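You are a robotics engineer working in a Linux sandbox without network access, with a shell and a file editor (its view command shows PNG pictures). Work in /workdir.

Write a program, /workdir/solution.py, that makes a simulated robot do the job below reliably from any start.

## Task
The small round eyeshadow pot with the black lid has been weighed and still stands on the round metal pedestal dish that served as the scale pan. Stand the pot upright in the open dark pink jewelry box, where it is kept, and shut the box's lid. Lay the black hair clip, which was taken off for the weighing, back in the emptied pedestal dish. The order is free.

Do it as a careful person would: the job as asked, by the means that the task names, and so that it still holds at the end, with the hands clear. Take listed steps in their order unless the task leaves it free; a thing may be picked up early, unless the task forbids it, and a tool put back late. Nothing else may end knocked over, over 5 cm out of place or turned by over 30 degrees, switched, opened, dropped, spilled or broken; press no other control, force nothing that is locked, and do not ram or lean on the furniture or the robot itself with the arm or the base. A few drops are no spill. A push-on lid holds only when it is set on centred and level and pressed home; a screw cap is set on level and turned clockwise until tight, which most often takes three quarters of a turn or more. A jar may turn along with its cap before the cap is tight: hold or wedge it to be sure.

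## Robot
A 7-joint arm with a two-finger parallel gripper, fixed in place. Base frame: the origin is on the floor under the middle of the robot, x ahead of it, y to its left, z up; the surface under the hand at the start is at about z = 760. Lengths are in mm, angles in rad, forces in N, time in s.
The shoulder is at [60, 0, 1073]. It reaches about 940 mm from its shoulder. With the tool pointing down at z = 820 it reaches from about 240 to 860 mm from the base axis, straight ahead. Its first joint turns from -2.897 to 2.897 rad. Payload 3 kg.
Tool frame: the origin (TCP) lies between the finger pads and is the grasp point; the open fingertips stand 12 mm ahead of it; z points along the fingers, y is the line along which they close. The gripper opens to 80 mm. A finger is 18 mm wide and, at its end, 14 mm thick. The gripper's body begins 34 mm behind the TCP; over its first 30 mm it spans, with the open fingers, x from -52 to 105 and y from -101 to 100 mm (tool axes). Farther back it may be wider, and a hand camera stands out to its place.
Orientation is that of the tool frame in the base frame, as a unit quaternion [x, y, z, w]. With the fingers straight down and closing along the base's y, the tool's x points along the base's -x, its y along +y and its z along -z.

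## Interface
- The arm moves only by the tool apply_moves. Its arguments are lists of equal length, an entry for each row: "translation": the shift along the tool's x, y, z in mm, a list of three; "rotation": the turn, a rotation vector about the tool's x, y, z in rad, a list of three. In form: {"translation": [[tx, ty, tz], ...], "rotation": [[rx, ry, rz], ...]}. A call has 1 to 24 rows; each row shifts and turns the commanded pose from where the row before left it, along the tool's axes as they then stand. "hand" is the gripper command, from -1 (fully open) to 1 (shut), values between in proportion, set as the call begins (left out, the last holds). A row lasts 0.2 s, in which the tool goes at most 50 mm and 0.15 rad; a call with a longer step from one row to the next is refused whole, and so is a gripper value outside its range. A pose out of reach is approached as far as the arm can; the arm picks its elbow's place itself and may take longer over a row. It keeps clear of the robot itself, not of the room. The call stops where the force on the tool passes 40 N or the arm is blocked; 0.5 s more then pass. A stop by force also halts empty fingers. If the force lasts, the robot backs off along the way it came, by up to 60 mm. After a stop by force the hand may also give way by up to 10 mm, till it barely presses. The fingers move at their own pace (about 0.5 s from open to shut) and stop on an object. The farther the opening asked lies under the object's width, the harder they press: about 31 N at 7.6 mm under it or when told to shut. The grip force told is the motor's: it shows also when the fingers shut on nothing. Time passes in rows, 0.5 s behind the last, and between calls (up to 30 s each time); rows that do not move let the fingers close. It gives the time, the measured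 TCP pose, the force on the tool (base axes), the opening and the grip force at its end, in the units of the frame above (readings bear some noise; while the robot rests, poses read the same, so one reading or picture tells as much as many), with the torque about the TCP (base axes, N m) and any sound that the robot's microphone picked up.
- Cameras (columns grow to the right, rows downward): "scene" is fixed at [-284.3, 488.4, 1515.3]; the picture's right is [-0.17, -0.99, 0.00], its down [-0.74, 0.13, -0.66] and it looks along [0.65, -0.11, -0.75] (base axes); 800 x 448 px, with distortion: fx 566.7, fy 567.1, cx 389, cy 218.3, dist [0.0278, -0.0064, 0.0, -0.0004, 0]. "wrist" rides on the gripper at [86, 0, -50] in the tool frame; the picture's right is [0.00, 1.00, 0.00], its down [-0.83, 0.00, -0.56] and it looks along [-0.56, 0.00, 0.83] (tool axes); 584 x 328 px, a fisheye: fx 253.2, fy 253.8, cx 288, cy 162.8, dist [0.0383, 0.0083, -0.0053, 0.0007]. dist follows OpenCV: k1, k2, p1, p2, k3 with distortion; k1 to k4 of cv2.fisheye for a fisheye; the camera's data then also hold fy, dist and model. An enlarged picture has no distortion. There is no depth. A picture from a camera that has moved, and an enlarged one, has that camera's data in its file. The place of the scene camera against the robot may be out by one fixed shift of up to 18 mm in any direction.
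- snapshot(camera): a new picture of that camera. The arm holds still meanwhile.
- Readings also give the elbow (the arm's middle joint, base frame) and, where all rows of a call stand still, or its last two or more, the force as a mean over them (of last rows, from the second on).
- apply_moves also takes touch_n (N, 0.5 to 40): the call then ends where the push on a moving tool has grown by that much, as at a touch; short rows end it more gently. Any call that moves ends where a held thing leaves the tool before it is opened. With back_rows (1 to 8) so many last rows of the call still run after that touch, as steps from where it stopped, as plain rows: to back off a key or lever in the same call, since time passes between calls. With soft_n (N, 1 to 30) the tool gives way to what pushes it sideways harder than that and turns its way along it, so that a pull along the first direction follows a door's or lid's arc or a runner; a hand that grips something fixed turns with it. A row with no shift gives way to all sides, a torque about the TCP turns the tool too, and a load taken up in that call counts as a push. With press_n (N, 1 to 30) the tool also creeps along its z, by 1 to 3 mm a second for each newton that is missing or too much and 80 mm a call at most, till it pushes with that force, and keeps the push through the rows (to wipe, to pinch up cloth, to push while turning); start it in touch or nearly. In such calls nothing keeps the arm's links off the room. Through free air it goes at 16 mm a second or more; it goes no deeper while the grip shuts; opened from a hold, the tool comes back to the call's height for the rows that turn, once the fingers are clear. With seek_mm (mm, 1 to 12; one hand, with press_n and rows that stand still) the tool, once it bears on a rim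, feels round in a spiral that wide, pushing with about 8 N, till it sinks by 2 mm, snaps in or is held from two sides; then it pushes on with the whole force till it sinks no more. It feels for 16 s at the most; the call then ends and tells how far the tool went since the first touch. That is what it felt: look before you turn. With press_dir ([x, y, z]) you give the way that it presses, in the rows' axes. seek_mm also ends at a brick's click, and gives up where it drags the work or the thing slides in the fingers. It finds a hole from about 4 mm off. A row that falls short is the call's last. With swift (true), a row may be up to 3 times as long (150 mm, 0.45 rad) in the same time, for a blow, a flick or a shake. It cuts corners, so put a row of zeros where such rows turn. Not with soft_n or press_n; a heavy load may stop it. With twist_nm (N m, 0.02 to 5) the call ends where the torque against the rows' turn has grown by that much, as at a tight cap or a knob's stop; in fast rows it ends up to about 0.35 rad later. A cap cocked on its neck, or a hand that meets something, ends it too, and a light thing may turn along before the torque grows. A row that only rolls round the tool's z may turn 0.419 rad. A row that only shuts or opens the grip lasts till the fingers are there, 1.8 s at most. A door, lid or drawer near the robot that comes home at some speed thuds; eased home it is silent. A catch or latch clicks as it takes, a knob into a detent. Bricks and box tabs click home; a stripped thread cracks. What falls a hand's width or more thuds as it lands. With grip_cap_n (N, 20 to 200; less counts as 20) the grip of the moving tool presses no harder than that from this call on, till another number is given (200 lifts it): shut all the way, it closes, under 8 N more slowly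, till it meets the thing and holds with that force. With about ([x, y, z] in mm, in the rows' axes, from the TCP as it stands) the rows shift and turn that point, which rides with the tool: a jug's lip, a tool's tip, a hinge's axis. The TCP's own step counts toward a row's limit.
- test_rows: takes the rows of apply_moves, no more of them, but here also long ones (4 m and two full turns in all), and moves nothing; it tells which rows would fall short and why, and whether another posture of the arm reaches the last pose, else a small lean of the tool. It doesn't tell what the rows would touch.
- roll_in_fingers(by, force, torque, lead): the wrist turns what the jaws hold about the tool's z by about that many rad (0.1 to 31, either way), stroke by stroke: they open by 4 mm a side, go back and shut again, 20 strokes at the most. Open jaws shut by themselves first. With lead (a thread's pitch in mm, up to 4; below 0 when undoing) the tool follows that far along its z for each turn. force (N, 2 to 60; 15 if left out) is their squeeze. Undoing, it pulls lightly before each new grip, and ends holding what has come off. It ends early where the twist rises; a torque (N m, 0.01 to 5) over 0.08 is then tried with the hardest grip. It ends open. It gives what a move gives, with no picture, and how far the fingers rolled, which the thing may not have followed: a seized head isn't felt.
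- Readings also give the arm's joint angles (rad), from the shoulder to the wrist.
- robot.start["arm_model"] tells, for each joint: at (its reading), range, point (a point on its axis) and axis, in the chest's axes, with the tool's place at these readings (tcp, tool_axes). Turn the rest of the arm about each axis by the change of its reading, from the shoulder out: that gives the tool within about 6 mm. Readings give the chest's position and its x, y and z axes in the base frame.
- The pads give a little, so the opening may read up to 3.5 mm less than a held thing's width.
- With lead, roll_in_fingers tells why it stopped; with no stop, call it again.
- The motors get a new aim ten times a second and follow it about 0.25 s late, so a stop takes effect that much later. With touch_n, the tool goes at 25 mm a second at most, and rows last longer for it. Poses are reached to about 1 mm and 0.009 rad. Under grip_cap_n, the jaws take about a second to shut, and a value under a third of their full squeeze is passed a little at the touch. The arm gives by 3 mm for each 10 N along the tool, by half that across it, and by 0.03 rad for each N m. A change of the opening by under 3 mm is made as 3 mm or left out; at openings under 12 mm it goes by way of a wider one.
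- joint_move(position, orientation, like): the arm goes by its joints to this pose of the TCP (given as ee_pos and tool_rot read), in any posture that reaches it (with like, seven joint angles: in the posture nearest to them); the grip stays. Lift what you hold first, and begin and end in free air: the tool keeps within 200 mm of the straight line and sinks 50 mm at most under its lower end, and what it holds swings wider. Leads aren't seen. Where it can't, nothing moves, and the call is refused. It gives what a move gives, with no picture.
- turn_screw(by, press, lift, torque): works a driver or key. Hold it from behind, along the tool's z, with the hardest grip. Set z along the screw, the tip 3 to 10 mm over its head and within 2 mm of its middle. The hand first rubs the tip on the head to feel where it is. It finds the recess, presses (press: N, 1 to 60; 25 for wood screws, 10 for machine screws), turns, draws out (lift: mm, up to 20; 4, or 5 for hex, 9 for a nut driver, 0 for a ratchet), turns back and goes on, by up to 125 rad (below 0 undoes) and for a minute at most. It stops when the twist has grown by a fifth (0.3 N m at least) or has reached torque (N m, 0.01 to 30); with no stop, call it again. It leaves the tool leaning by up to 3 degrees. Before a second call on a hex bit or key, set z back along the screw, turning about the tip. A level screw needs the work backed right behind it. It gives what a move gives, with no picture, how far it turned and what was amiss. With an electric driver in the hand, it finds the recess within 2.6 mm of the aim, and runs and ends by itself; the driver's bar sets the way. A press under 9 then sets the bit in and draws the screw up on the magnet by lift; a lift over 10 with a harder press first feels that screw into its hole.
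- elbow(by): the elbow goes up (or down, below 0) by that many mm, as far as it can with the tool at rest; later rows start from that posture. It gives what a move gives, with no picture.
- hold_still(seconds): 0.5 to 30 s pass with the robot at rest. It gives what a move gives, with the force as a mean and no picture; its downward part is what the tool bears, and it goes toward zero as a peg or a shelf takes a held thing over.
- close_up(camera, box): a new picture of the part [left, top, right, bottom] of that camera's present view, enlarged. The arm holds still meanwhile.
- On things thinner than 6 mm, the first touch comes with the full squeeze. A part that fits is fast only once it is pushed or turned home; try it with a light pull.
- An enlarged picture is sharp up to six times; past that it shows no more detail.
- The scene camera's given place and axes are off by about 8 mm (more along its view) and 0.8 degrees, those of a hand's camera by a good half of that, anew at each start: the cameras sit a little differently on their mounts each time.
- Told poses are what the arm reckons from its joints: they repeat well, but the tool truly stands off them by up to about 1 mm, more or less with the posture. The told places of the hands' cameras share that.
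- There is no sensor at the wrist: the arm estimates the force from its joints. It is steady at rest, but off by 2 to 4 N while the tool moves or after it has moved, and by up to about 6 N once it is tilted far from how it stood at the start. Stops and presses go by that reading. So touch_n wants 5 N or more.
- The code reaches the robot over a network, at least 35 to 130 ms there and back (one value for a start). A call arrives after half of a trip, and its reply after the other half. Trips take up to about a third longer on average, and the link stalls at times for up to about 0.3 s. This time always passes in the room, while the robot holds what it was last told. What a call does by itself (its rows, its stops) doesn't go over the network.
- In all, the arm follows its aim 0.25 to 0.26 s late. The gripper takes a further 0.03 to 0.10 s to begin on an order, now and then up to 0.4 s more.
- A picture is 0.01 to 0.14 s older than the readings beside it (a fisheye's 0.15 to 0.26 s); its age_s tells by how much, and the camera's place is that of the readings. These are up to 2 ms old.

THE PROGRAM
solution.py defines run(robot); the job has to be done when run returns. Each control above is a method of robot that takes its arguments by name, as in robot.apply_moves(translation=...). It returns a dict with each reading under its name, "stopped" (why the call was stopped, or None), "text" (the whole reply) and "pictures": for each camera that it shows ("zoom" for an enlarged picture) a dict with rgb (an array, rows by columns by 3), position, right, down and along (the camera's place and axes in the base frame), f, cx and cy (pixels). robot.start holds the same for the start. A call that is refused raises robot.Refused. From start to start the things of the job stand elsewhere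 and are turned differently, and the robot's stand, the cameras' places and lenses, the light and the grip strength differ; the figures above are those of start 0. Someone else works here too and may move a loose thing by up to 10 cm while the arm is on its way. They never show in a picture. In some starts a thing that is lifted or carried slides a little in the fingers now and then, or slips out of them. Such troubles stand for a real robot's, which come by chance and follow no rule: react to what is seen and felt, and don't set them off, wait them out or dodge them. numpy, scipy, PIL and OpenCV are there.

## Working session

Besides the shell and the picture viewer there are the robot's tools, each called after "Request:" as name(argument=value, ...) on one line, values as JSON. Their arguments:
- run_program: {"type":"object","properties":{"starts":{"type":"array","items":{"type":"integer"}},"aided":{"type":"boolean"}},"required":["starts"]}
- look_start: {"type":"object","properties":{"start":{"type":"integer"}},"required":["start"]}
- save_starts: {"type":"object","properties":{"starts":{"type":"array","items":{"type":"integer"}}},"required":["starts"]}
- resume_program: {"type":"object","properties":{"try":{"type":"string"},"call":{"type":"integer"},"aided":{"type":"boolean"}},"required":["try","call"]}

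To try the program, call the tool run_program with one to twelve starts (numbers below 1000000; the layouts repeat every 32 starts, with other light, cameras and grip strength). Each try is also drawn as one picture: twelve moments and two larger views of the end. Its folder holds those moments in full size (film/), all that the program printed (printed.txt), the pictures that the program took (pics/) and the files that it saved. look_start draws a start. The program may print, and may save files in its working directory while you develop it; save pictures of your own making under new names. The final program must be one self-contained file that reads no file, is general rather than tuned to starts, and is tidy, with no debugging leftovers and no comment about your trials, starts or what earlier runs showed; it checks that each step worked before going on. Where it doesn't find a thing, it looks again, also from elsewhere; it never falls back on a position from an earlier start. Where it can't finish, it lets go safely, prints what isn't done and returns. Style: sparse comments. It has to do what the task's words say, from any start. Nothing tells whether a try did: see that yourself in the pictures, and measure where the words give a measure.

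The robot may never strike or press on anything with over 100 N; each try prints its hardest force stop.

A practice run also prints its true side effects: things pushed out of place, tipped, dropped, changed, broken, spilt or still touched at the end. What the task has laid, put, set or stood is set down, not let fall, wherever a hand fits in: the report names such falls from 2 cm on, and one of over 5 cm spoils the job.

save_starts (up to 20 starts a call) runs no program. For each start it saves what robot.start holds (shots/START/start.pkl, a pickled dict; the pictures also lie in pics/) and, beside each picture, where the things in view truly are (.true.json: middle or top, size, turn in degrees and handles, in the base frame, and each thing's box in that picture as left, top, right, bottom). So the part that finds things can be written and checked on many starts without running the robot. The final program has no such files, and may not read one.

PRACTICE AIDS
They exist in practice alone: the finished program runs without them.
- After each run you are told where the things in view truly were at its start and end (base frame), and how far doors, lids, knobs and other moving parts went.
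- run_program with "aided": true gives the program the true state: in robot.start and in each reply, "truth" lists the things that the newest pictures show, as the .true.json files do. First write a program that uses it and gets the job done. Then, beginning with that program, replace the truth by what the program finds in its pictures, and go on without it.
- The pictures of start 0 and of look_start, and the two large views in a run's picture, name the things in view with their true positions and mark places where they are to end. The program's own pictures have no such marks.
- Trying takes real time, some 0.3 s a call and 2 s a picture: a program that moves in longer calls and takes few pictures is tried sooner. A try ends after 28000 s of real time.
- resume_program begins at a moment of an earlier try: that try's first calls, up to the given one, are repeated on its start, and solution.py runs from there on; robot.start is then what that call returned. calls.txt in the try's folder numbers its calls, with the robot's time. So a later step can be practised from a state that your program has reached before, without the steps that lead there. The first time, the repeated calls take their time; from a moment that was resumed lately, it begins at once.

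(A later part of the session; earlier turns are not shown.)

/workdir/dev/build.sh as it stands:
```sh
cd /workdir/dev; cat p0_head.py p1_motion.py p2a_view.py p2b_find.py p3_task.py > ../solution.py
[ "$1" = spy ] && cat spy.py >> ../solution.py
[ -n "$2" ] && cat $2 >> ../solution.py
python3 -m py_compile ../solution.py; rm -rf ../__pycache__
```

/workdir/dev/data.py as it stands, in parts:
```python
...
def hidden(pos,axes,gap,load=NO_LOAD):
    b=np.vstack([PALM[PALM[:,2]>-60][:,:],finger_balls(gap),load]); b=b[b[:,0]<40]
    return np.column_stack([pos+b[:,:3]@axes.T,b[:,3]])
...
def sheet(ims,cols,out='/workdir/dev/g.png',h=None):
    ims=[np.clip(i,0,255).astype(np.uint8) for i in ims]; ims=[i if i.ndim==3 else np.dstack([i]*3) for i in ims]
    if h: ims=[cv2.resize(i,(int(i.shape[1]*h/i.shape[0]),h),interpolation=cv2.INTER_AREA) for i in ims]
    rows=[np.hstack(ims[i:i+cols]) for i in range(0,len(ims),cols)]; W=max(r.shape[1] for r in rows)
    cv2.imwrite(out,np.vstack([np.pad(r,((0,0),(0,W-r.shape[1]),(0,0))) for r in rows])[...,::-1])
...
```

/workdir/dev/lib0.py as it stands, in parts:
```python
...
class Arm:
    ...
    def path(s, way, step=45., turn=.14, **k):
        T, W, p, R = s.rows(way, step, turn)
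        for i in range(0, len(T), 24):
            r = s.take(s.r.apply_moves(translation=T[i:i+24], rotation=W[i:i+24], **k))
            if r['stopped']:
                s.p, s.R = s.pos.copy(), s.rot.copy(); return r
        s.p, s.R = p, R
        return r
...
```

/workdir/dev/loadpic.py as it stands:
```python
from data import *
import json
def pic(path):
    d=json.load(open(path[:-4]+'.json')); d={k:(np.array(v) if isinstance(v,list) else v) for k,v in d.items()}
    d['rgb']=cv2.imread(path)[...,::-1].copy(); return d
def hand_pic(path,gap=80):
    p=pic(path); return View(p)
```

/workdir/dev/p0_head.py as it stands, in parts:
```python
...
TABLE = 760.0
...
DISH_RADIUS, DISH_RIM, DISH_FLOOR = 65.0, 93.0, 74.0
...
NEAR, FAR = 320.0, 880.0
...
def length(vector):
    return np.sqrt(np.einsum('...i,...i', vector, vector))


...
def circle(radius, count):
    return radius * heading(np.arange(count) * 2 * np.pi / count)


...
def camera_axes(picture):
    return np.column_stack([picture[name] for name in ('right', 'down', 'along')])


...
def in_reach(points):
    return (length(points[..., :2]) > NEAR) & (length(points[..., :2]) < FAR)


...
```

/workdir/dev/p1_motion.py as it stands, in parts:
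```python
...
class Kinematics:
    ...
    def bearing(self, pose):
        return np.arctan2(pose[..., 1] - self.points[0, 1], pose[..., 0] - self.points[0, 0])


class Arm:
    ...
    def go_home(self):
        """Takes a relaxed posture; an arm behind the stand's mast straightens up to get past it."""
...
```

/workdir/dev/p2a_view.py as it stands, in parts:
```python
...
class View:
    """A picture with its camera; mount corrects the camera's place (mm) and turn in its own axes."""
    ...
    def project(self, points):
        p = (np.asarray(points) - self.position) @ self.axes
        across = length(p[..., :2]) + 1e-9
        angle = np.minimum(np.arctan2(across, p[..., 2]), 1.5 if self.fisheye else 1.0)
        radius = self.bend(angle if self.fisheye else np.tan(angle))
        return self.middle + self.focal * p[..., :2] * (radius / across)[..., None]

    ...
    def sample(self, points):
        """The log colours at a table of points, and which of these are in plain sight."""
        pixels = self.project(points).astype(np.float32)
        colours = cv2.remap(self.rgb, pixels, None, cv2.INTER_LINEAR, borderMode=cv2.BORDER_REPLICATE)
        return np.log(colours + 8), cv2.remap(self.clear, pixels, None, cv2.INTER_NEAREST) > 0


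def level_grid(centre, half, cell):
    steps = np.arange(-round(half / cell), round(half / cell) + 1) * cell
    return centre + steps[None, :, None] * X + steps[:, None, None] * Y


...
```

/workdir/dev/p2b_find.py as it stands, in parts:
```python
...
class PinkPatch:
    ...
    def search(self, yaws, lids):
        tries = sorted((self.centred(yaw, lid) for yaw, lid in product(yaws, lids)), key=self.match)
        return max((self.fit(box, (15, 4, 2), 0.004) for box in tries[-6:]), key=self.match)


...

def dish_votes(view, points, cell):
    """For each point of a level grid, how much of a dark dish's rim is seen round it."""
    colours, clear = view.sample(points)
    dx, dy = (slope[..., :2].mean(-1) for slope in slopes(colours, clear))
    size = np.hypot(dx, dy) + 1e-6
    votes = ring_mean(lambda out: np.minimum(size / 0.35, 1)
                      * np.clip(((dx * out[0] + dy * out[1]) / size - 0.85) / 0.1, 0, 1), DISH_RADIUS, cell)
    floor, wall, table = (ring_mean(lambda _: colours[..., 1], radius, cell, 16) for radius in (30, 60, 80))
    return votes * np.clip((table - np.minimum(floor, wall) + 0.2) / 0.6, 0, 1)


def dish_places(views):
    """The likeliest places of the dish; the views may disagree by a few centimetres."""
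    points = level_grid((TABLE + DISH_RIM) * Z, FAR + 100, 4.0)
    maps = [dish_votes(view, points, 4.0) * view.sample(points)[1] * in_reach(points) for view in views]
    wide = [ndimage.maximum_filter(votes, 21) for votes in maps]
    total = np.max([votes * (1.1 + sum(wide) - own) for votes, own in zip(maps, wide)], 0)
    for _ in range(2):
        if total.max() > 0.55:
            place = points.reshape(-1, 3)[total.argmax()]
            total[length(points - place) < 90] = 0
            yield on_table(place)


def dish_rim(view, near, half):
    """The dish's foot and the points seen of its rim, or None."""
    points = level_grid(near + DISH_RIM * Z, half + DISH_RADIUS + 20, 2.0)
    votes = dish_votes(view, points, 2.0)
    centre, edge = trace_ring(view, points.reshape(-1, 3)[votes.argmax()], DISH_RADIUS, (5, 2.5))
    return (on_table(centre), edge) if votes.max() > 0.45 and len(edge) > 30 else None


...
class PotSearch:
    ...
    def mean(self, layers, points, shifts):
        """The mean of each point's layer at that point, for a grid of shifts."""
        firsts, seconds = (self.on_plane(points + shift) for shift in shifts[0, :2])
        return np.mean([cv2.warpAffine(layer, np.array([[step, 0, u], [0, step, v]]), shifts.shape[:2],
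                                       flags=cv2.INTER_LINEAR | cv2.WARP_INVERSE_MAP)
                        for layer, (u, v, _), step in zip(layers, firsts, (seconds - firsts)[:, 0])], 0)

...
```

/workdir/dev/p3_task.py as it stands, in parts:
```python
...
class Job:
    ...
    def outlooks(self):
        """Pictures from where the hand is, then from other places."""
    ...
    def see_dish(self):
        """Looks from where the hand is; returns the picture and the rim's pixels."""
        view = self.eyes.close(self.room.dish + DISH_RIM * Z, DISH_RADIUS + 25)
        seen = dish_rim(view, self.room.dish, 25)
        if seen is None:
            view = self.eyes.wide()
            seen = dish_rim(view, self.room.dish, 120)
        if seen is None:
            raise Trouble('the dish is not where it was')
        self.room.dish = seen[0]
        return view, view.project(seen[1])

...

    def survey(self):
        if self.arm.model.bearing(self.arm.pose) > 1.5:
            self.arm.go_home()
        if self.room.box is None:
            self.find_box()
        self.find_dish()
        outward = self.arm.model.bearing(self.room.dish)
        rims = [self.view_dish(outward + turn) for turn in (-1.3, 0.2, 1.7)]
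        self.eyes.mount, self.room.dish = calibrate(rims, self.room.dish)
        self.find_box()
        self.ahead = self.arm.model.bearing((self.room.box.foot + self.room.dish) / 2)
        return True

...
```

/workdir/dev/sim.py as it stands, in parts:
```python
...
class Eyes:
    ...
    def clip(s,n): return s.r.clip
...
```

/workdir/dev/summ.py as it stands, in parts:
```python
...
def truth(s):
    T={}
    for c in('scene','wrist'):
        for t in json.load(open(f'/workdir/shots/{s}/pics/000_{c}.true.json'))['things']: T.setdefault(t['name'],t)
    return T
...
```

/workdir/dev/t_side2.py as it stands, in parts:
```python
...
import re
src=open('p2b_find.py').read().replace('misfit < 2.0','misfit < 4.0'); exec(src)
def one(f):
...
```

View /workdir/dev/g.png

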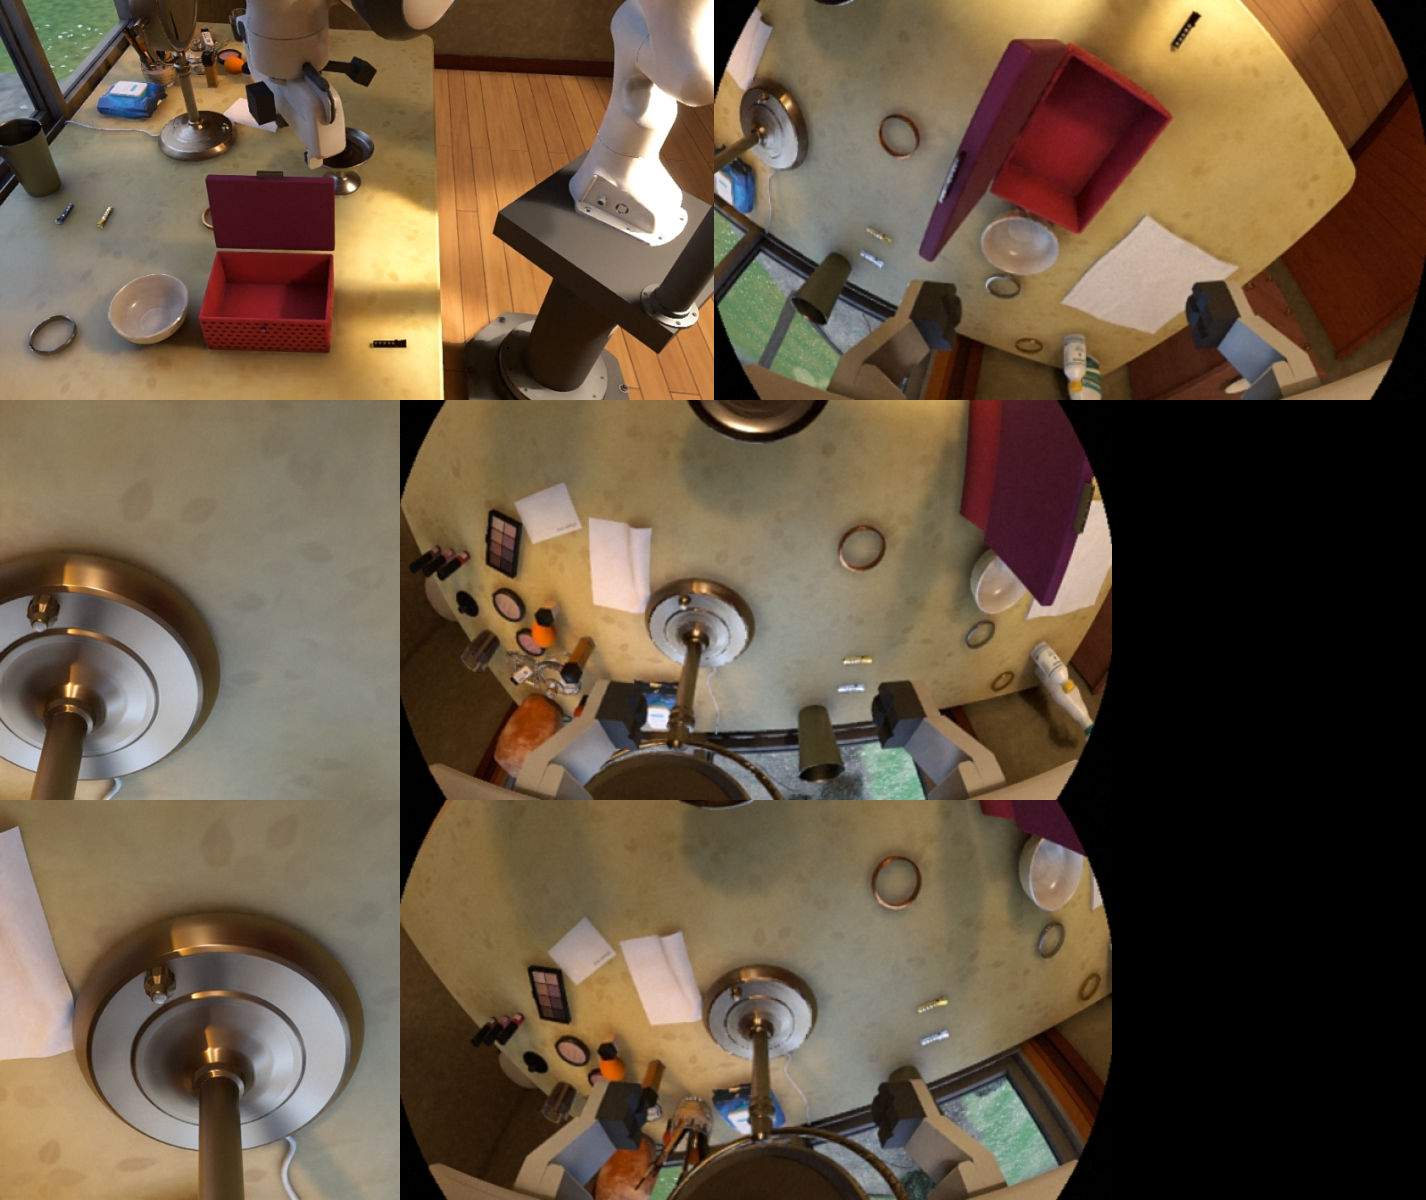

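```bash
cd /workdir/dev; cat t_d5.py; echo ------; cat t_mir.py; echo -----; cat t_dish.py; echo ----; cat summ.py | head -30; echo; cat sim.py | head -80
```

```text
from data import *
from multiprocessing import Pool
def one(n):
    for _,s,w,T,st in starts([n]):
        t=np.array(T['eyeshadow pot']['centre'][:2]); P=list(dish_places([s,w]))
        return [round(length(p[:2]-t)) for p in P]
def two(pat):
    o=[]
    for n,v,T,d in wshots(pat):
        t=np.array([*truth(int(n.split('/')[0])%32)['eyeshadow pot']['centre'][:2],760.])
        if v.sample((t+93*Z+circle(65,24))[None])[1].mean()<.7 or (t-v.position)@v.axes[:,2]<50: continue
        r=dish_rim(v,t+[8,-6,0],25); o.append((n,None if r is None else round(length(r[0]-t),1)))
    return o
if __name__=='__main__':
  with Pool(2) as p:
    R=p.map(one,range(52)); print('first ok',sum(bool(r) and r[0]<35 for r in R),'any',sum(any(x<35 for x in r) for r in R),'extra',sum(x>=35 for r in R for x in r))
    R=sum(p.map(two,['023_start%d/w*.pkl'%n for n in (0,6,10,12)]+['019_start%d/w*.pkl'%n for n in range(106,113)]),[])
    print(len(R),'miss',[n for n,e in R if e is None],'off',[(n,e) for n,e in R if e and e>7])
------
from data import *
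names={}
for n in range(32):
    T=truth(n)
    if n+32<52:
        for k,v in truth(n+32).items(): T.setdefault(k,v)
    for k in T: names[k]=names.get(k,0)+1
    if 'mirror head' not in T: print(n,'no mirror'); continue
    m=np.array(T['mirror head']['centre'],float); b=box_of(T); d=np.array(T['eyeshadow pot']['centre']); c=np.array(T['hair clip']['centre'])
    lid=b.on_lid([150,0,0])
    print(n,'r',int(length(m[:2]-[60,0])),'box',int(length((m-b.foot)[:2])),'lid',int(length((m-lid)[:2])),'dish',int(length((m-d)[:2])),'clip',int(length((m-c)[:2])),'box-dish',int(length((b.foot-d)[:2])),end=' | ' if n%2==0 else '\n')
print(names)
-----
from data import *
def one(a):
    n,sc,wr,T,s=a; o=f'{n} '; d=np.array(T['eyeshadow pot']['centre'][:2]); R=[]
    for v in (sc,wr):
        t0=time.time(); P,V=dish_votes(v,np.array([60.,0,0]),820,4.)
        r=length(P[...,:2]-[60,0]); V=V*(r<830)*(r>250)
        near=length(P[...,:2]-d)<50; i=np.argmax(V*near); R+=[V.flat[i],(V*~near).max()]
        j=np.argmax(V*~near)
        o+=f' | {V.flat[i]:.2f} vs {(V*~near).max():.2f} {(P.reshape(-1,3)[i,:2]-d).round()} {(P.reshape(-1,3)[j,:2]-d).round()}'
    return o,R
from multiprocessing import Pool
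np.set_printoptions(suppress=True); A=[]
with Pool(2) as p:
    for l,R in p.imap(one,starts(range(52))):
        A.append(R)
        if R[0]<R[1]+.2 or R[2]<R[3]+.2: print(l)
print(np.percentile(A,[0,10,50,90,100],axis=0).round(2))
----
import json,pickle,numpy as np
def truth(s):
    T={}
    for c in('scene','wrist'):
        for t in json.load(open(f'/workdir/shots/{s}/pics/000_{c}.true.json'))['things']: T.setdefault(t['name'],t)
    return T
if __name__=='__main__':
  for s in range(32):
    T=truth(s)
    p=np.array(T['eyeshadow pot']['centre'][:2]); c=T['hair clip']; l=T['jewelry box lid']
    ax=np.array(l['axis'][:2]); pv=np.array(l['pivot'][:2]); h=np.array(l['handles'][0][:2])
    f=(pv-h)/np.linalg.norm(pv-h); b=pv+f*67
    rad=b/np.linalg.norm(b)
    cc=np.array(c['centre'][:2])
    loc=lambda q:np.round([(q-b)@f,(q-b)@np.array([-f[1],f[0]])]).astype(int)
    print(s,'pot',p.astype(int),'r',int(np.linalg.norm(p)),'box',b.round().astype(int),'r',int(np.linalg.norm(b)),'front-rad',int(np.degrees(np.arctan2(rad[0]*f[1]-rad[1]*f[0],rad@f))),'clip',cc.astype(int),'r',int(np.linalg.norm(cc)),'dish@box',loc(p),'clip@box',loc(cc),'clip-dish',int(np.linalg.norm(cc-p)),l['now'],c['size'],c['foot_top_z'], [n for n in T if n not in('eyeshadow pot','case','jewelry box lid','hair clip','clip stand','eyeshadow pot lid','pedestal dish','black hair clip arm','jewelry box','mirror head')])

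import sys,time,pickle,io,contextlib,os; sys.path.insert(0,'dev')
os.environ['OMP_NUM_THREADS']='1'
exec(open('dev/p0_head.py').read()+open('dev/p1_motion.py').read()+open('dev/aid.py').read()+open('dev/p3_task.py').read())
from summ import truth
class Fake:
    def __init__(s,n):
        s.start=pickle.load(open(f'shots/{n%32}/start.pkl','rb')); T=truth(n%32); s.k=Kinematics(s.start)
        s.q=np.array(s.start['joint angles']); s.p=np.array(s.start['ee_pos']); s.R=Rotation.from_quat(s.start['tool_rot']).as_matrix(); s.gap=80.
        s.box=true_box(T); s.dish=np.array([*T['eyeshadow pot']['centre'][:2],760.]); c=T['hair clip']; s.clip=Clip(np.array(c['centre'])-.5*Z,np.radians(c['yaw']))
        if n>=32:
            g=np.random.default_rng(n); s.box.yaw=g.uniform(-3.14,3.14); s.clip.yaw=g.uniform(-3.14,3.14)
            for _ in range(1000):
                c=s.clip.centre+np.r_[g.uniform(-90,90,2),0]
                if length((c-s.dish)[:2])>105 and s.box.body_distance(c)>50 and length(c[:2])>400: s.clip.centre=c; break
        s.pot=Pot(s.dish+86.5*Z,Z); s.log=[]; s.t=0; s.minf=99
    def apply_moves(s,translation,rotation,hand=None,**k):
        P=[]; txt=''
        for t,w in zip(translation,rotation):
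            assert length(np.array(t))<=50 and length(np.array(w))<=.15,(t,w)
            s.p=s.p+s.R@t; s.R=s.R@Rotation.from_rotvec(w).as_matrix(); P.append(make_pose(s.p,s.R))
        tr,ok=s.k.follow(s.q,np.array(P)[None]); s.q=tr[0,-1]; s.t+=.2*len(P)+.5
        if not ok[0]: s.log.append('UNABLE%.2f'%tr[0,:,3].min())
        s.minf=min(s.minf,s.k.clearance(Room(s.box,s.dish),tr[0]).min())
        if hand is not None:
            s.gap=40*(1-hand)
            if hand==1 and length(s.p-s.pot.centre)<20: s.gap=44.
            if hand==1 and length(s.p-s.clip.centre)<20: s.gap=10.
            if s.gap==55: s.pot=Pot(s.p*[1,1,0]+777.5*Z,Z); s.log.append('z%.0f'%(s.p[2]-760))
            if s.gap==26: s.clip=Clip(s.dish+77.5*Z,0)
        if k.get('touch_n')==15: s.box=replace(s.box,lid=.04); s.log.append('lean%.0f'%np.degrees(length(P[-1][4:])))
        if s.gap==0 and s.p[2]<880 and s.box.lid<.1: txt='heard: click'; s.box=replace(s.box,lid=0.)
        return {'stopped':None,'text':txt,'joint angles':s.q,'finger_gap':s.gap,'ee_pos':s.p,'tool_rot':Rotation.from_matrix(s.R).as_quat(),'ft_force':[0,0,0]}
class Eyes:
    def __init__(s,r,a): s.r=r
    def note(s,w): pass
    def coarse(s): return s.r.box,s.r.dish
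    def box(s,n): return s.r.box
    def dish(s,n): return s.r.dish
    def pot(s,n): return s.r.pot
    def clip(s,n): return s.r.clip
def one(n):
    r=Fake(n); t=time.time(); o=io.StringIO()
    with contextlib.redirect_stdout(o): run(r)
    L=o.getvalue().split('\n')
    return f"{n} {' '.join(r.log[:6])} fa{r.minf:.0f} {[l for l in L if l.startswith('clip')][:1]} {set(l for l in L if 'TROUBLE' in l) or ''} {time.time()-t:.0f}s"
if __name__=='__main__':
    from multiprocessing import Pool
    with Pool(2) as p:
        for l in p.imap(one,eval(sys.argv[1])): print(l,flush=True)
```

```bash
cd /workdir/dev; nproc; cat > t_d6.py <<'E'
from loadpic import *
from multiprocessing import Pool
import re
S0=pickle.load(open('/workdir/shots/0/start.pkl','rb')); p0=S0['pictures']['wrist']
ax0=Rotation.from_quat(S0['tool_rot']).as_matrix(); LENS=(p0['position']-np.array(S0['ee_pos']))@ax0; LAX=ax0.T@camera_axes(p0)
def view_of(path):
    p=pic(path)
    if 'scene' in path: return View(p)
    axes=camera_axes(p)@LAX.T; pos=p['position']-axes@LENS
    return View(p,hidden(pos,axes,80))
def feats(v,c):
    rs=(8,20,30,40,48,55,60,80)
    col,cl=v.sample(np.array([c+circle(r,32) for r in rs]))
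    g=col[...,1]; tb=np.median(g[-1])
    return np.r_[tb-g[:-1].mean(1), tb-np.percentile(g[1:5],75), np.median((col[1:5,:,2]-col[1:5,:,0]))-np.median(col[-1,:,2]-col[-1,:,0])]
def one(path):
    n=int(re.search(r'(?:start|shots/)(\d+)',path)[1]); T=truth(n%32); d=np.array([*T['eyeshadow pot']['centre'][:2],TABLE+DISH_RIM])
    v=view_of(path); P=level_grid((TABLE+DISH_RIM)*Z,FAR+100,4.0)
    V=dish_votes(v,P,4.0)*v.sample(P)[1]*in_reach(P); near=length(P-d)<50; P=P.reshape(-1,3)
    i=np.argmax(V*near); j=np.argmax(V*(length(P-d)>100).reshape(V.shape))
    return dict(path=path,n=n,tv=V.flat[i],tf=feats(v,P[i]),fv=V.flat[j],ff=feats(v,P[j]),fp=P[j],d=d,m=T.get('mirror head',{}).get('centre'))
if __name__=='__main__':
    F=sorted(glob.glob('/workdir/shots/*/pics/000_*.png'))
    for r in sorted(glob.glob('/workdir/runs/0[34]*_start*')):
        F+=[f for f in sorted(glob.glob(r+'/pics/*.png')) if 'zoom' not in f and '000_' not in f and os.path.exists(f[:-4]+'.json')][:5]
    print(len(F),flush=True)
    with Pool(2) as p: R=p.map(one,F)
    pickle.dump(R,open('d6.pkl','wb'))
E
time python3 t_d6.py
```

```text
2
344
real	0m52.960s
user	1m36.776s
sys	0m6.660s
```

```bash
cd /workdir/dev; python3 - <<'E'
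import pickle,numpy as np
np.set_printoptions(precision=2,suppress=True,linewidth=200)
R=pickle.load(open('d6.pkl','rb'))
print('dish r',sorted({int(np.hypot(*r['d'][:2])) for r in R}))
print('mirror r',sorted({int(np.hypot(*r['m'][:2])) for r in R if r['m']}))
for cam in('scene','wrist'):
    A=[r for r in R if cam in r['path']]
    print(cam,len(A),'true',np.percentile([r['tv'] for r in A],[0,10,25,50,75,100]),'false',np.percentile([r['fv'] for r in A],[50,75,90,97,100]))
    T=np.array([r['tf'] for r in A if r['tv']>.5]); print(' true feats',len(T)); print(np.percentile(T,[0,3,10,50,90,100],axis=0))
    for r in sorted(A,key=lambda r:-r['fv'])[:10]: print('  ',r['path'][9:],round(r['fv'],2),round(r['tv'],2),r['fp'][:2],int(np.hypot(*r['fp'][:2])),r['m'] and int(np.hypot(*(r['fp'][:2]-r['m'][:2]))),r['ff'])
E
```

```text
dish r [519, 539, 540, 542, 543, 546, 548, 550, 574, 589, 590, 591, 592, 596, 600, 613, 619, 627, 628, 630, 632, 641, 642, 649]
mirror r [930, 934]
scene 146 true [0.05 0.65 0.76 0.86 0.95 0.99] false [0.44 0.48 0.51 0.55 0.61]
 true feats 137
[[ 0.45  1.    0.34  0.33  0.49  0.68  0.67  0.18 -0.59]
 [ 0.75  1.18  0.49  0.6   0.52  0.74  0.77  0.33 -0.14]
 [ 0.98  1.3   0.72  0.7   0.65  0.86  0.87  0.52 -0.06]
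 [ 1.48  1.58  1.16  0.98  0.87  0.97  1.16  0.91  0.06]
 [ 1.72  1.8   1.47  1.23  1.06  1.17  1.64  1.16  0.33]
 [ 1.93  2.05  1.62  1.39  1.28  1.46  1.9   1.29  0.61]]
   shots/2/pics/000_scene.png 0.61 0.79 [288. 444.] 529 None [ 1.78  1.19  1.31  1.47  1.42  1.41  1.26  1.07 -0.62]
   shots/11/pics/000_scene.png 0.61 0.78 [876. -24.] 876 None [ 0.26  0.32  0.56  0.64  0.73  0.75  0.74 -0.02  0.17]
   shots/34/pics/000_scene.png 0.61 0.78 [844. -56.] 845 None [0.54 0.69 0.72 0.87 0.97 0.91 0.92 0.21 0.16]
   runs/030_start19/pics/005_scene.png 0.59 0.89 [208. 244.] 320 None [ 0.62  0.66  0.69  0.74  0.78  0.82  0.79  0.6  -0.11]
   runs/040_start301/pics/002_scene.png 0.55 0.81 [128. 604.] 617 None [ 1.09  1.1   1.13  1.11  1.01  0.94  0.85  0.97 -0.54]
   shots/19/pics/000_scene.png 0.55 0.89 [860.  32.] 860 None [ 0.25  0.29  0.49  0.62  0.64  0.64  0.63 -0.    0.19]
   shots/45/pics/000_scene.png 0.55 0.96 [116. 620.] 630 None [ 0.72  0.74  0.75  0.72  0.69  0.63  0.61  0.53 -0.3 ]
   runs/030_start19/pics/001_scene.png 0.54 0.9 [860.  32.] 860 None [0.26 0.29 0.5  0.62 0.64 0.65 0.63 0.   0.19]
   runs/033_start178/pics/001_scene.png 0.53 0.7 [412. 100.] 423 575 [-0.1   0.32  0.59  0.7   0.72  0.71  0.58 -0.13  0.09]
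   runs/040_start302/pics/006_scene.png 0.52 0.2 [-84. 384.] 393 None [ 1.47  1.1   0.94  1.    1.13  1.16  1.08  0.77 -0.49]
wrist 198 true [0.   0.   0.2  0.72 0.84 1.  ] false [0.49 0.53 0.58 0.61 0.65]
 true feats 136
[[ 0.53  0.71  0.32  0.48  0.54  0.67  0.39  0.18 -0.1 ]
 [ 0.68  1.02  0.49  0.63  0.59  0.7   0.55  0.28 -0.06]
 [ 0.87  1.2   0.69  0.7   0.66  0.78  0.62  0.52 -0.  ]
 [ 1.18  1.42  1.09  0.9   0.83  0.94  0.94  0.79  0.2 ]
 [ 1.66  1.67  1.35  1.09  0.96  1.12  1.39  1.01  0.46]
 [ 1.9   1.86  1.53  1.28  1.13  1.24  1.77  1.25  0.6 ]]
   runs/039_start188/pics/004_wrist.png 0.65 0.4 [584. 536.] 792 None [ 0.33  0.19  0.32  0.45  0.54  0.73  0.62 -0.18 -0.  ]
   runs/032_start189/pics/007_wrist.png 0.64 0.32 [568. 604.] 829 None [ 0.09 -0.    0.22  0.48  0.59  0.72  0.73 -0.25  0.01]
   runs/038_start31/pics/006_wrist.png 0.64 0.04 [616. 608.] 865 None [ 0.19  0.12  0.29  0.41  0.49  0.67  0.65 -0.21  0.  ]
   runs/039_start188/pics/006_wrist.png 0.63 0.41 [584. 536.] 792 None [ 0.33  0.18  0.33  0.49  0.58  0.71  0.6  -0.17 -0.01]
   shots/29/pics/000_wrist.png 0.61 0.83 [592. 584.] 831 None [-0.   -0.04  0.19  0.27  0.38  0.54  0.58 -0.17  0.13]
   shots/7/pics/000_wrist.png 0.61 0.89 [592. 548.] 806 None [0.25 0.29 0.35 0.35 0.47 0.61 0.59 0.13 0.1 ]
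   runs/033_start199/pics/006_wrist.png 0.61 0.71 [548. 592.] 806 None [ 0.36  0.33  0.41  0.37  0.4   0.52  0.59 -0.11  0.11]
   runs/038_start31/pics/008_wrist.png 0.61 0.04 [616. 608.] 865 None [ 0.19  0.12  0.28  0.42  0.49  0.66  0.63 -0.22  0.02]
   runs/030_start31/pics/018_wrist.png 0.61 0.05 [616. 608.] 865 None [ 0.21  0.1   0.25  0.4   0.46  0.65  0.61 -0.23  0.02]
   runs/040_start306/pics/010_wrist.png 0.6 0.0 [596. 568.] 823 142 [ 0.22  0.1   0.21  0.38  0.59  0.63  0.5  -0.25  0.  ]
```

```bash
cd /workdir/dev; cat > t_d7.py <<'E'
from t_d6 import *
def f2(v,c):
    col,cl=v.sample(np.array([c+circle(r,16) for r in (15,30,45,60,80)])); g=col[...,1]; tb=g[-1].mean()
    sm=lambda a,k: np.log(np.exp(k*a).mean())/k
    return [tb-min(g[1].mean(),g[3].mean()),tb-g[:3].mean(),tb-sm(g[:3],1),tb-sm(g[:3],2),tb-sm(g[1:3],1),tb-sm(g[:2],1),tb-sm(g[:4],1)]
def one(path):
    n=int(re.search(r'(?:start|shots/)(\d+)',path)[1]); T=truth(n%32); d=np.array([*T['eyeshadow pot']['centre'][:2],TABLE+DISH_RIM])
    m=np.array([738,574,0]); v=view_of(path); out=[]
    P=level_grid(d,120,3.0); V=dish_votes(v,P,3.0)*(length(P-d)<45); i=V.argmax()
    k=int(os.path.basename(path)[:3])
    if V.flat[i]>.55: out.append(('true' if k<25 else 'late',path,V.flat[i],f2(v,P.reshape(-1,3)[i])))
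    m=MIR[n%32]
    if m is not None and v.position[2]>900:
        m=np.array([*m[:2],780.]); c=m+(v.position-m)*(73/(v.position[2]-780))
        P=level_grid(c,120,3.0); V=dish_votes(v,P,3.0)*(length(P-c)<45); i=V.argmax()
        if V.flat[i]>.45: out.append(('mirror',path,V.flat[i],f2(v,P.reshape(-1,3)[i])))
    return out
MIR={}
for n in range(32):
    T=truth(n); d=np.array(T['eyeshadow pot']['centre']); MIR[n]=T.get('mirror head',{}).get('centre')
    if MIR[n] is None and n+32<52: MIR[n]=truth(n+32).get('mirror head',{}).get('centre')
if __name__=='__main__':
    F=sorted(glob.glob('/workdir/shots/*/pics/000_*.png'))
    for r in sorted(glob.glob('/workdir/runs/0[34]*_start*')):
        F+=[f for f in sorted(glob.glob(r+'/pics/*.png')) if '000_' not in f and os.path.exists(f[:-4]+'.json')]
    print(len(F),sum(m is not None for m in MIR.values()),flush=True)
    with Pool(2) as p: R=sum(p.map(one,F),[])
    pickle.dump(R,open('d7.pkl','wb')); np.set_printoptions(precision=2,suppress=True,linewidth=200)
    for kind in('true','late','mirror'):
      for cam in('scene','wrist','zoom'):
        A=np.array([[r[2],*r[3]] for r in R if r[0]==kind and cam in r[1]])
        if len(A): print(kind,cam,len(A)); print(np.percentile(A,[0,2,10,50] if kind!='mirror' else [50,90,98,100],axis=0))
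E
time python3 t_d7.py
```

```text
1574 3
true scene 137
[[ 0.56  0.75  0.24  0.09 -0.04 -0.03  0.1   0.23]
 [ 0.59  0.87  0.44  0.35  0.26  0.25  0.37  0.43]
 [ 0.71  1.01  0.83  0.73  0.63  0.6   0.83  0.75]
 [ 0.88  1.33  1.19  1.09  0.95  0.94  1.27  1.04]]
true wrist 144
[[0.55 0.66 0.34 0.28 0.17 0.12 0.27 0.38]
 [0.62 0.86 0.5  0.33 0.22 0.19 0.4  0.43]
 [0.64 0.98 0.75 0.68 0.61 0.57 0.74 0.72]
 [0.8  1.25 1.06 0.99 0.85 0.87 1.14 0.93]]
true zoom 208
[[0.56 1.23 0.61 0.52 0.42 0.33 0.71 0.61]
 [0.92 1.42 0.81 0.75 0.69 0.62 0.82 0.88]
 [0.96 1.55 0.96 0.92 0.86 0.78 1.01 1.03]
 [0.99 1.82 1.13 1.08 1.04 0.93 1.2  1.2 ]]
late scene 59
[[ 0.59  0.58 -0.08 -0.15 -0.21 -0.07 -0.26 -0.01]
 [ 0.6   0.62  0.08  0.06  0.03  0.09  0.01  0.12]
 [ 0.66  0.87  0.35  0.32  0.29  0.36  0.28  0.4 ]
 [ 0.85  1.13  0.85  0.82  0.8   0.81  0.87  0.88]]
late wrist 80
[[ 0.55  0.6   0.   -0.1  -0.17  0.03 -0.21  0.02]
 [ 0.55  0.66  0.04 -0.04 -0.08  0.07 -0.13  0.06]
 [ 0.58  0.74  0.26  0.2   0.17  0.32  0.1   0.31]
 [ 0.73  1.14  0.98  0.92  0.82  0.83  1.05  0.85]]
late zoom 183
[[ 0.55  0.67  0.1  -0.04 -0.15  0.09 -0.14  0.09]
 [ 0.56  0.76  0.13 -0.02 -0.12  0.15 -0.13  0.11]
 [ 0.61  1.03  0.62  0.57  0.49  0.57  0.63  0.64]
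 [ 0.95  1.4   0.97  0.92  0.88  0.88  0.96  0.99]]
mirror scene 4
[[0.48 0.41 0.28 0.2  0.14 0.14 0.23 0.21]
 [0.48 0.53 0.3  0.23 0.17 0.17 0.26 0.23]
 [0.48 0.57 0.3  0.23 0.17 0.17 0.26 0.24]
 [0.48 0.58 0.3  0.23 0.17 0.17 0.26 0.24]]
mirror wrist 38
[[0.53 0.5  0.31 0.2  0.12 0.16 0.27 0.25]
 [0.58 0.57 0.42 0.32 0.24 0.22 0.48 0.32]
 [0.59 0.61 0.43 0.33 0.26 0.23 0.51 0.33]
 [0.61 0.62 0.44 0.34 0.27 0.24 0.51 0.33]]
mirror zoom 19
[[0.56 0.54 0.49 0.36 0.25 0.23 0.46 0.33]
 [0.61 0.61 0.53 0.41 0.31 0.31 0.59 0.36]
 [0.62 0.67 0.58 0.45 0.35 0.33 0.65 0.38]
 [0.62 0.69 0.6  0.47 0.37 0.34 0.68 0.39]]
real	0m29.248s
user	0m50.874s
sys	0m2.630s
```

```bash
cd /workdir/dev; cp p2b_find.py bak5_p2b.py; cp p3_task.py bak5_p3.py; cp p1_motion.py bak5_p1.py; python3 - <<'E'
s=open('p2b_find.py').read()
s=s.replace('''def dish_votes(view, points, cell):
    """For each point of a level grid, how much of a dark dish's rim is seen round it."""''','''def dish_votes(view, points, cell, darkness):
    """For each point of a level grid, how much is seen round it of the rim of a dish this dark."""''')
s=s.replace("np.clip((table - np.minimum(floor, wall) + 0.2) / 0.6, 0, 1)","np.clip(1 + (table - np.minimum(floor, wall) - darkness) / 0.6, 0, 1)")
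s=s.replace("dish_votes(view, points, 4.0) *","dish_votes(view, points, 4.0, 0.9) *")
s=s.replace("dish_votes(view, points, 2.0)","dish_votes(view, points, 2.0, 0.4)")
open('p2b_find.py','w').write(s)
s=open('p3_task.py').read()
s=s.replace('''    def survey(self):
        if self.arm.model''','''    def survey(self):
        self.room.dish = None
        if self.arm.model''')
open('p3_task.py','w').write(s)
E
cat > t_d8.py <<'E'
from t_d6 import *
def one(pair):
    n=int(re.search(r'(?:start|shots/)(\d+)',pair[0])[1]); d=np.array([*truth(n%32)['eyeshadow pot']['centre'][:2],TABLE])
    return pair[0],[(round(length(p-d)),round(length(p[:2]))) for p in dish_places([view_of(f) for f in pair])]
if __name__=='__main__':
    F=[(f,f.replace('scene','wrist')) for f in sorted(glob.glob('/workdir/shots/*/pics/000_scene.png'))]
    for r in sorted(glob.glob('/workdir/runs/0[34]*_start*')):
        P=sorted(glob.glob(r+'/pics/*.png'))
        F+=[(a,b) for a,b in zip(P,P[1:]) if 'scene' in a and 'wrist' in b and '000_' not in a and os.path.exists(a[:-4]+'.json') and os.path.exists(b[:-4]+'.json')]
    with Pool(2) as p: R=p.map(one,F)
    print(len(R),'first ok',sum(bool(r) and r[0][0]<40 for _,r in R),'none',[f[9:] for f,r in R if not r])
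    print('first wrong',[(f[9:],r) for f,r in R if r and r[0][0]>=40]); print('extras',[x for _,r in R for x in r[1:] if x[0]>=40])
E
time python3 t_d8.py
```

```text
212 first ok 199 none ['runs/033_start178/pics/069_scene.png', 'runs/039_start182/pics/005_scene.png', 'runs/039_start238/pics/069_scene.png', 'runs/040_start306/pics/011_scene.png', 'runs/040_start310/pics/005_scene.png']
first wrong [('shots/6/pics/000_scene.png', [(40, 597), (365, 621)]), ('runs/039_start182/pics/096_scene.png', [(296, 636), (29, 544)]), ('runs/039_start215/pics/006_scene.png', [(244, 705), (283, 830)]), ('runs/040_start302/pics/006_scene.png', [(314, 686)]), ('runs/040_start302/pics/081_scene.png', [(247, 768)]), ('runs/040_start303/pics/082_scene.png', [(44, 605)]), ('runs/040_start304/pics/083_scene.png', [(266, 784)]), ('runs/040_start305/pics/006_scene.png', [(327, 698)])]
extras [(453, 593), (386, 748), (559, 529), (490, 764), (341, 670), (352, 569), (452, 405), (270, 568), (360, 592), (399, 582), (416, 602), (465, 583), (393, 693), (381, 697), (365, 621), (365, 693), (412, 610), (441, 768), (531, 757), (191, 589), (452, 405), (397, 741), (352, 569), (361, 597), (372, 612), (452, 405), (397, 741), (175, 649), (554, 762), (535, 758), (517, 686), (377, 492), (377, 492), (250, 706), (228, 702), (382, 602), (613, 859), (472, 753), (401, 764), (401, 764), (373, 595), (388, 617), (491, 761), (457, 753), (437, 574), (413, 736), (411, 737), (634, 824), (408, 718), (427, 487), (397, 741), (455, 441), (328, 671), (328, 671), (507, 409), (414, 686), (283, 830), (283, 830), (349, 617), (401, 668), (367, 748), (365, 749), (402, 567), (327, 698), (570, 794), (541, 807), (388, 560), (390, 564), (477, 424), (163, 678), (163, 678), (163, 678)]
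real	0m59.773s
user	1m50.600s
sys	0m6.159s
```

```bash
cd /workdir/dev; diff bak5_p2b.py p2b_find.py; diff bak5_p3.py p3_task.py; cat > t_d9.py <<'E'
from t_d6 import *
ims=[]
for a in ('039_start182/pics/096','039_start215/pics/006','040_start302/pics/006','040_start304/pics/083'):
    f='/workdir/runs/'+a+'_scene.png'; P=sorted(glob.glob(os.path.dirname(f)+'/*.png')); g=P[P.index(f)+1]
    V=[view_of(f),view_of(g)]; C=list(dish_places(V)); print(a,np.round(C).tolist())
    for v in V:
        im=v.rgb.astype(np.uint8).copy()
        for c,col in zip(C,((0,255,0),(255,255,0))):
            for q in v.project(c+DISH_RIM*Z+circle(65,40)): cv2.circle(im,q.round().astype(int).tolist(),1,col,-1)
        ims.append(im)
sheet(ims,2,h=330)
E
python3 t_d9.py
```

```text
112,113c112,113
< def dish_votes(view, points, cell):
<     """For each point of a level grid, how much of a dark dish's rim is seen round it."""
---
> def dish_votes(view, points, cell, darkness):
>     """For each point of a level grid, how much is seen round it of the rim of a dish this dark."""
120c120
<     return votes * np.clip((table - np.minimum(floor, wall) + 0.2) / 0.6, 0, 1)
---
>     return votes * np.clip(1 + (table - np.minimum(floor, wall) - darkness) / 0.6, 0, 1)
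126c126
<     maps = [dish_votes(view, points, 4.0) * view.sample(points)[1] * in_reach(points) for view in views]
---
>     maps = [dish_votes(view, points, 4.0, 0.9) * view.sample(points)[1] * in_reach(points) for view in views]
139c139
<     votes = dish_votes(view, points, 2.0)
---
>     votes = dish_votes(view, points, 2.0, 0.4)
438a439
>         self.room.dish = None
039_start182/pics/096 [[540.0, 336.0, 760.0], [540.0, 68.0, 760.0]]
039_start215/pics/006 [[400.0, 580.0, 760.0], [508.0, 656.0, 760.0]]
040_start302/pics/006 [[224.0, 648.0, 760.0]]
040_start304/pics/083 [[536.0, 572.0, 760.0]]
```

View /workdir/dev/g.png

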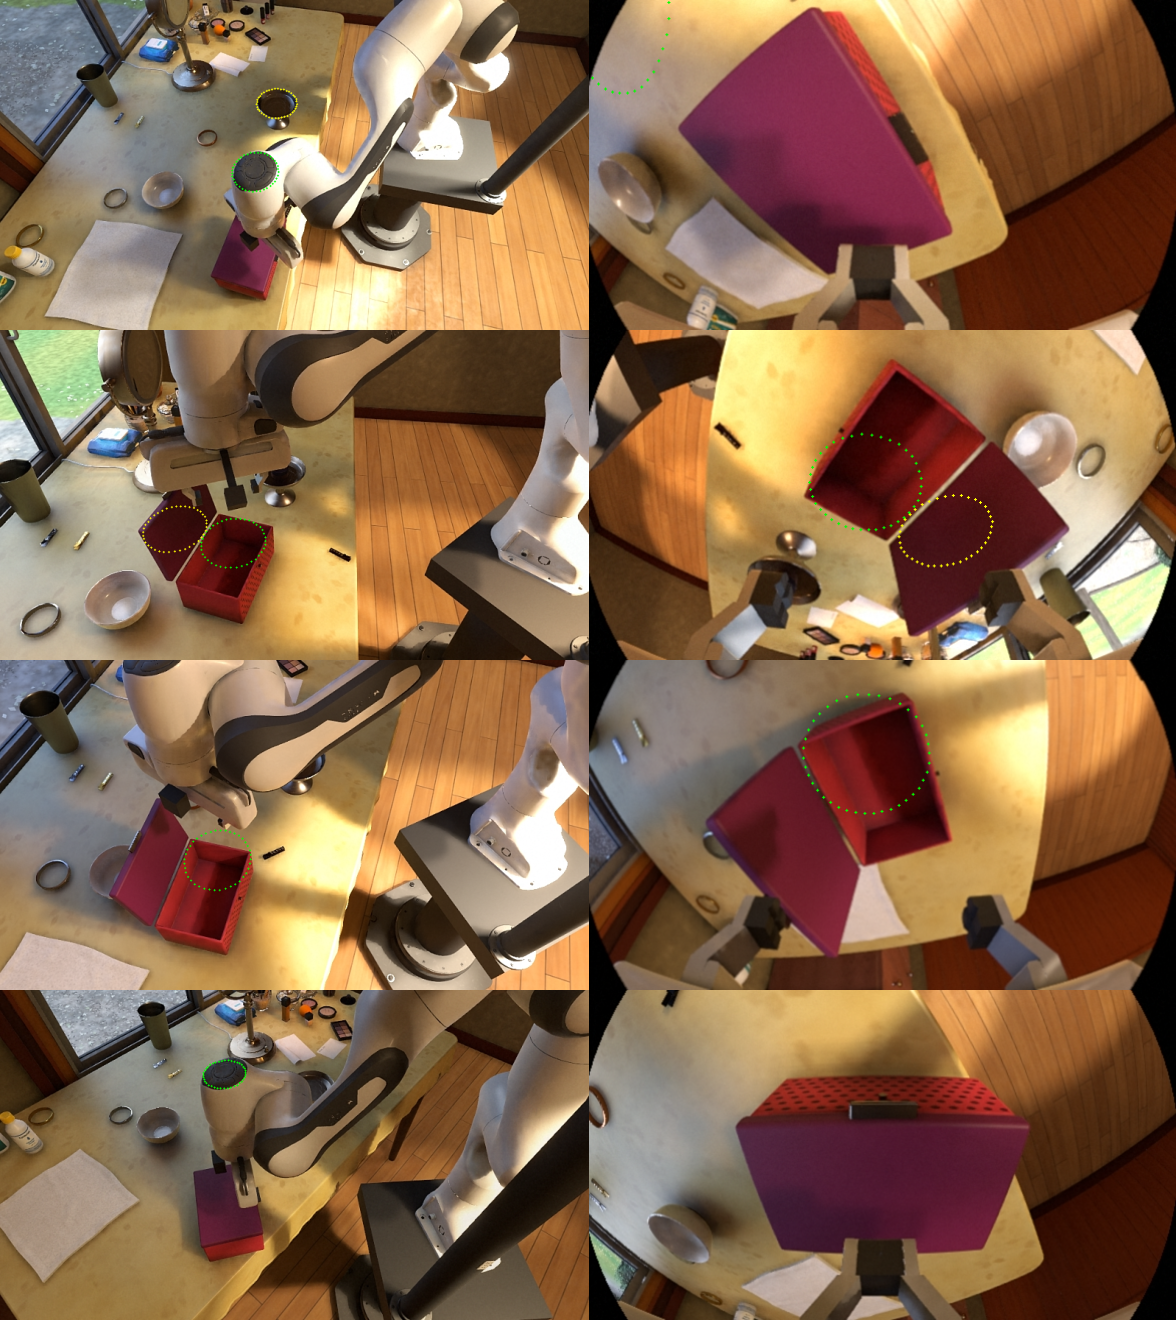

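```bash
cd /workdir/dev; python3 - <<'E'
s=open('p2b_find.py').read()
s=s.replace("def dish_rim(view, near, half):","def dish_rim(view, near, half, darkness=0.9):")
s=s.replace("dish_votes(view, points, 2.0, 0.4)","dish_votes(view, points, 2.0, darkness)")
open('p2b_find.py','w').write(s)
s=open('p3_task.py').read()
s=s.replace("seen = dish_rim(view, self.room.dish, 25)","seen = dish_rim(view, self.room.dish, 25, darkness=0.4)")
s=s.replace('''        self.room.dish = None
        if self.arm.model.bearing(self.arm.pose) > 1.5:
            self.arm.go_home()
''','''        if self.arm.model.bearing(self.arm.pose) > 1.5:
            self.arm.go_home()
        # The dish is spotted first, since the arm may hide it once it is over the box.
        self.room.dish = next(dish_places(next(self.outlooks())), None)
''')
open('p3_task.py','w').write(s)
E
bash build.sh spy; grep -n "def survey" -A16 p3_task.py
```

```text
438:    def survey(self):
439-        if self.arm.model.bearing(self.arm.pose) > 1.5:
440-            self.arm.go_home()
441-        # The dish is spotted first, since the arm may hide it once it is over the box.
442-        self.room.dish = next(dish_places(next(self.outlooks())), None)
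443-        if self.room.box is None:
444-            self.find_box()
445-        self.find_dish()
446-        outward = self.arm.model.bearing(self.room.dish)
447-        rims = [self.view_dish(outward + turn) for turn in (-1.3, 0.2, 1.7)]
448-        self.eyes.mount, self.room.dish = calibrate(rims, self.room.dish)
449-        self.find_box()
450-        self.ahead = self.arm.model.bearing((self.room.box.foot + self.room.dish) / 2)
451-        return True
452-
453-    def direct_pitches(self):
454-        """The pitches and their costs if the pot can be taken so that it goes straight into the box."""
```

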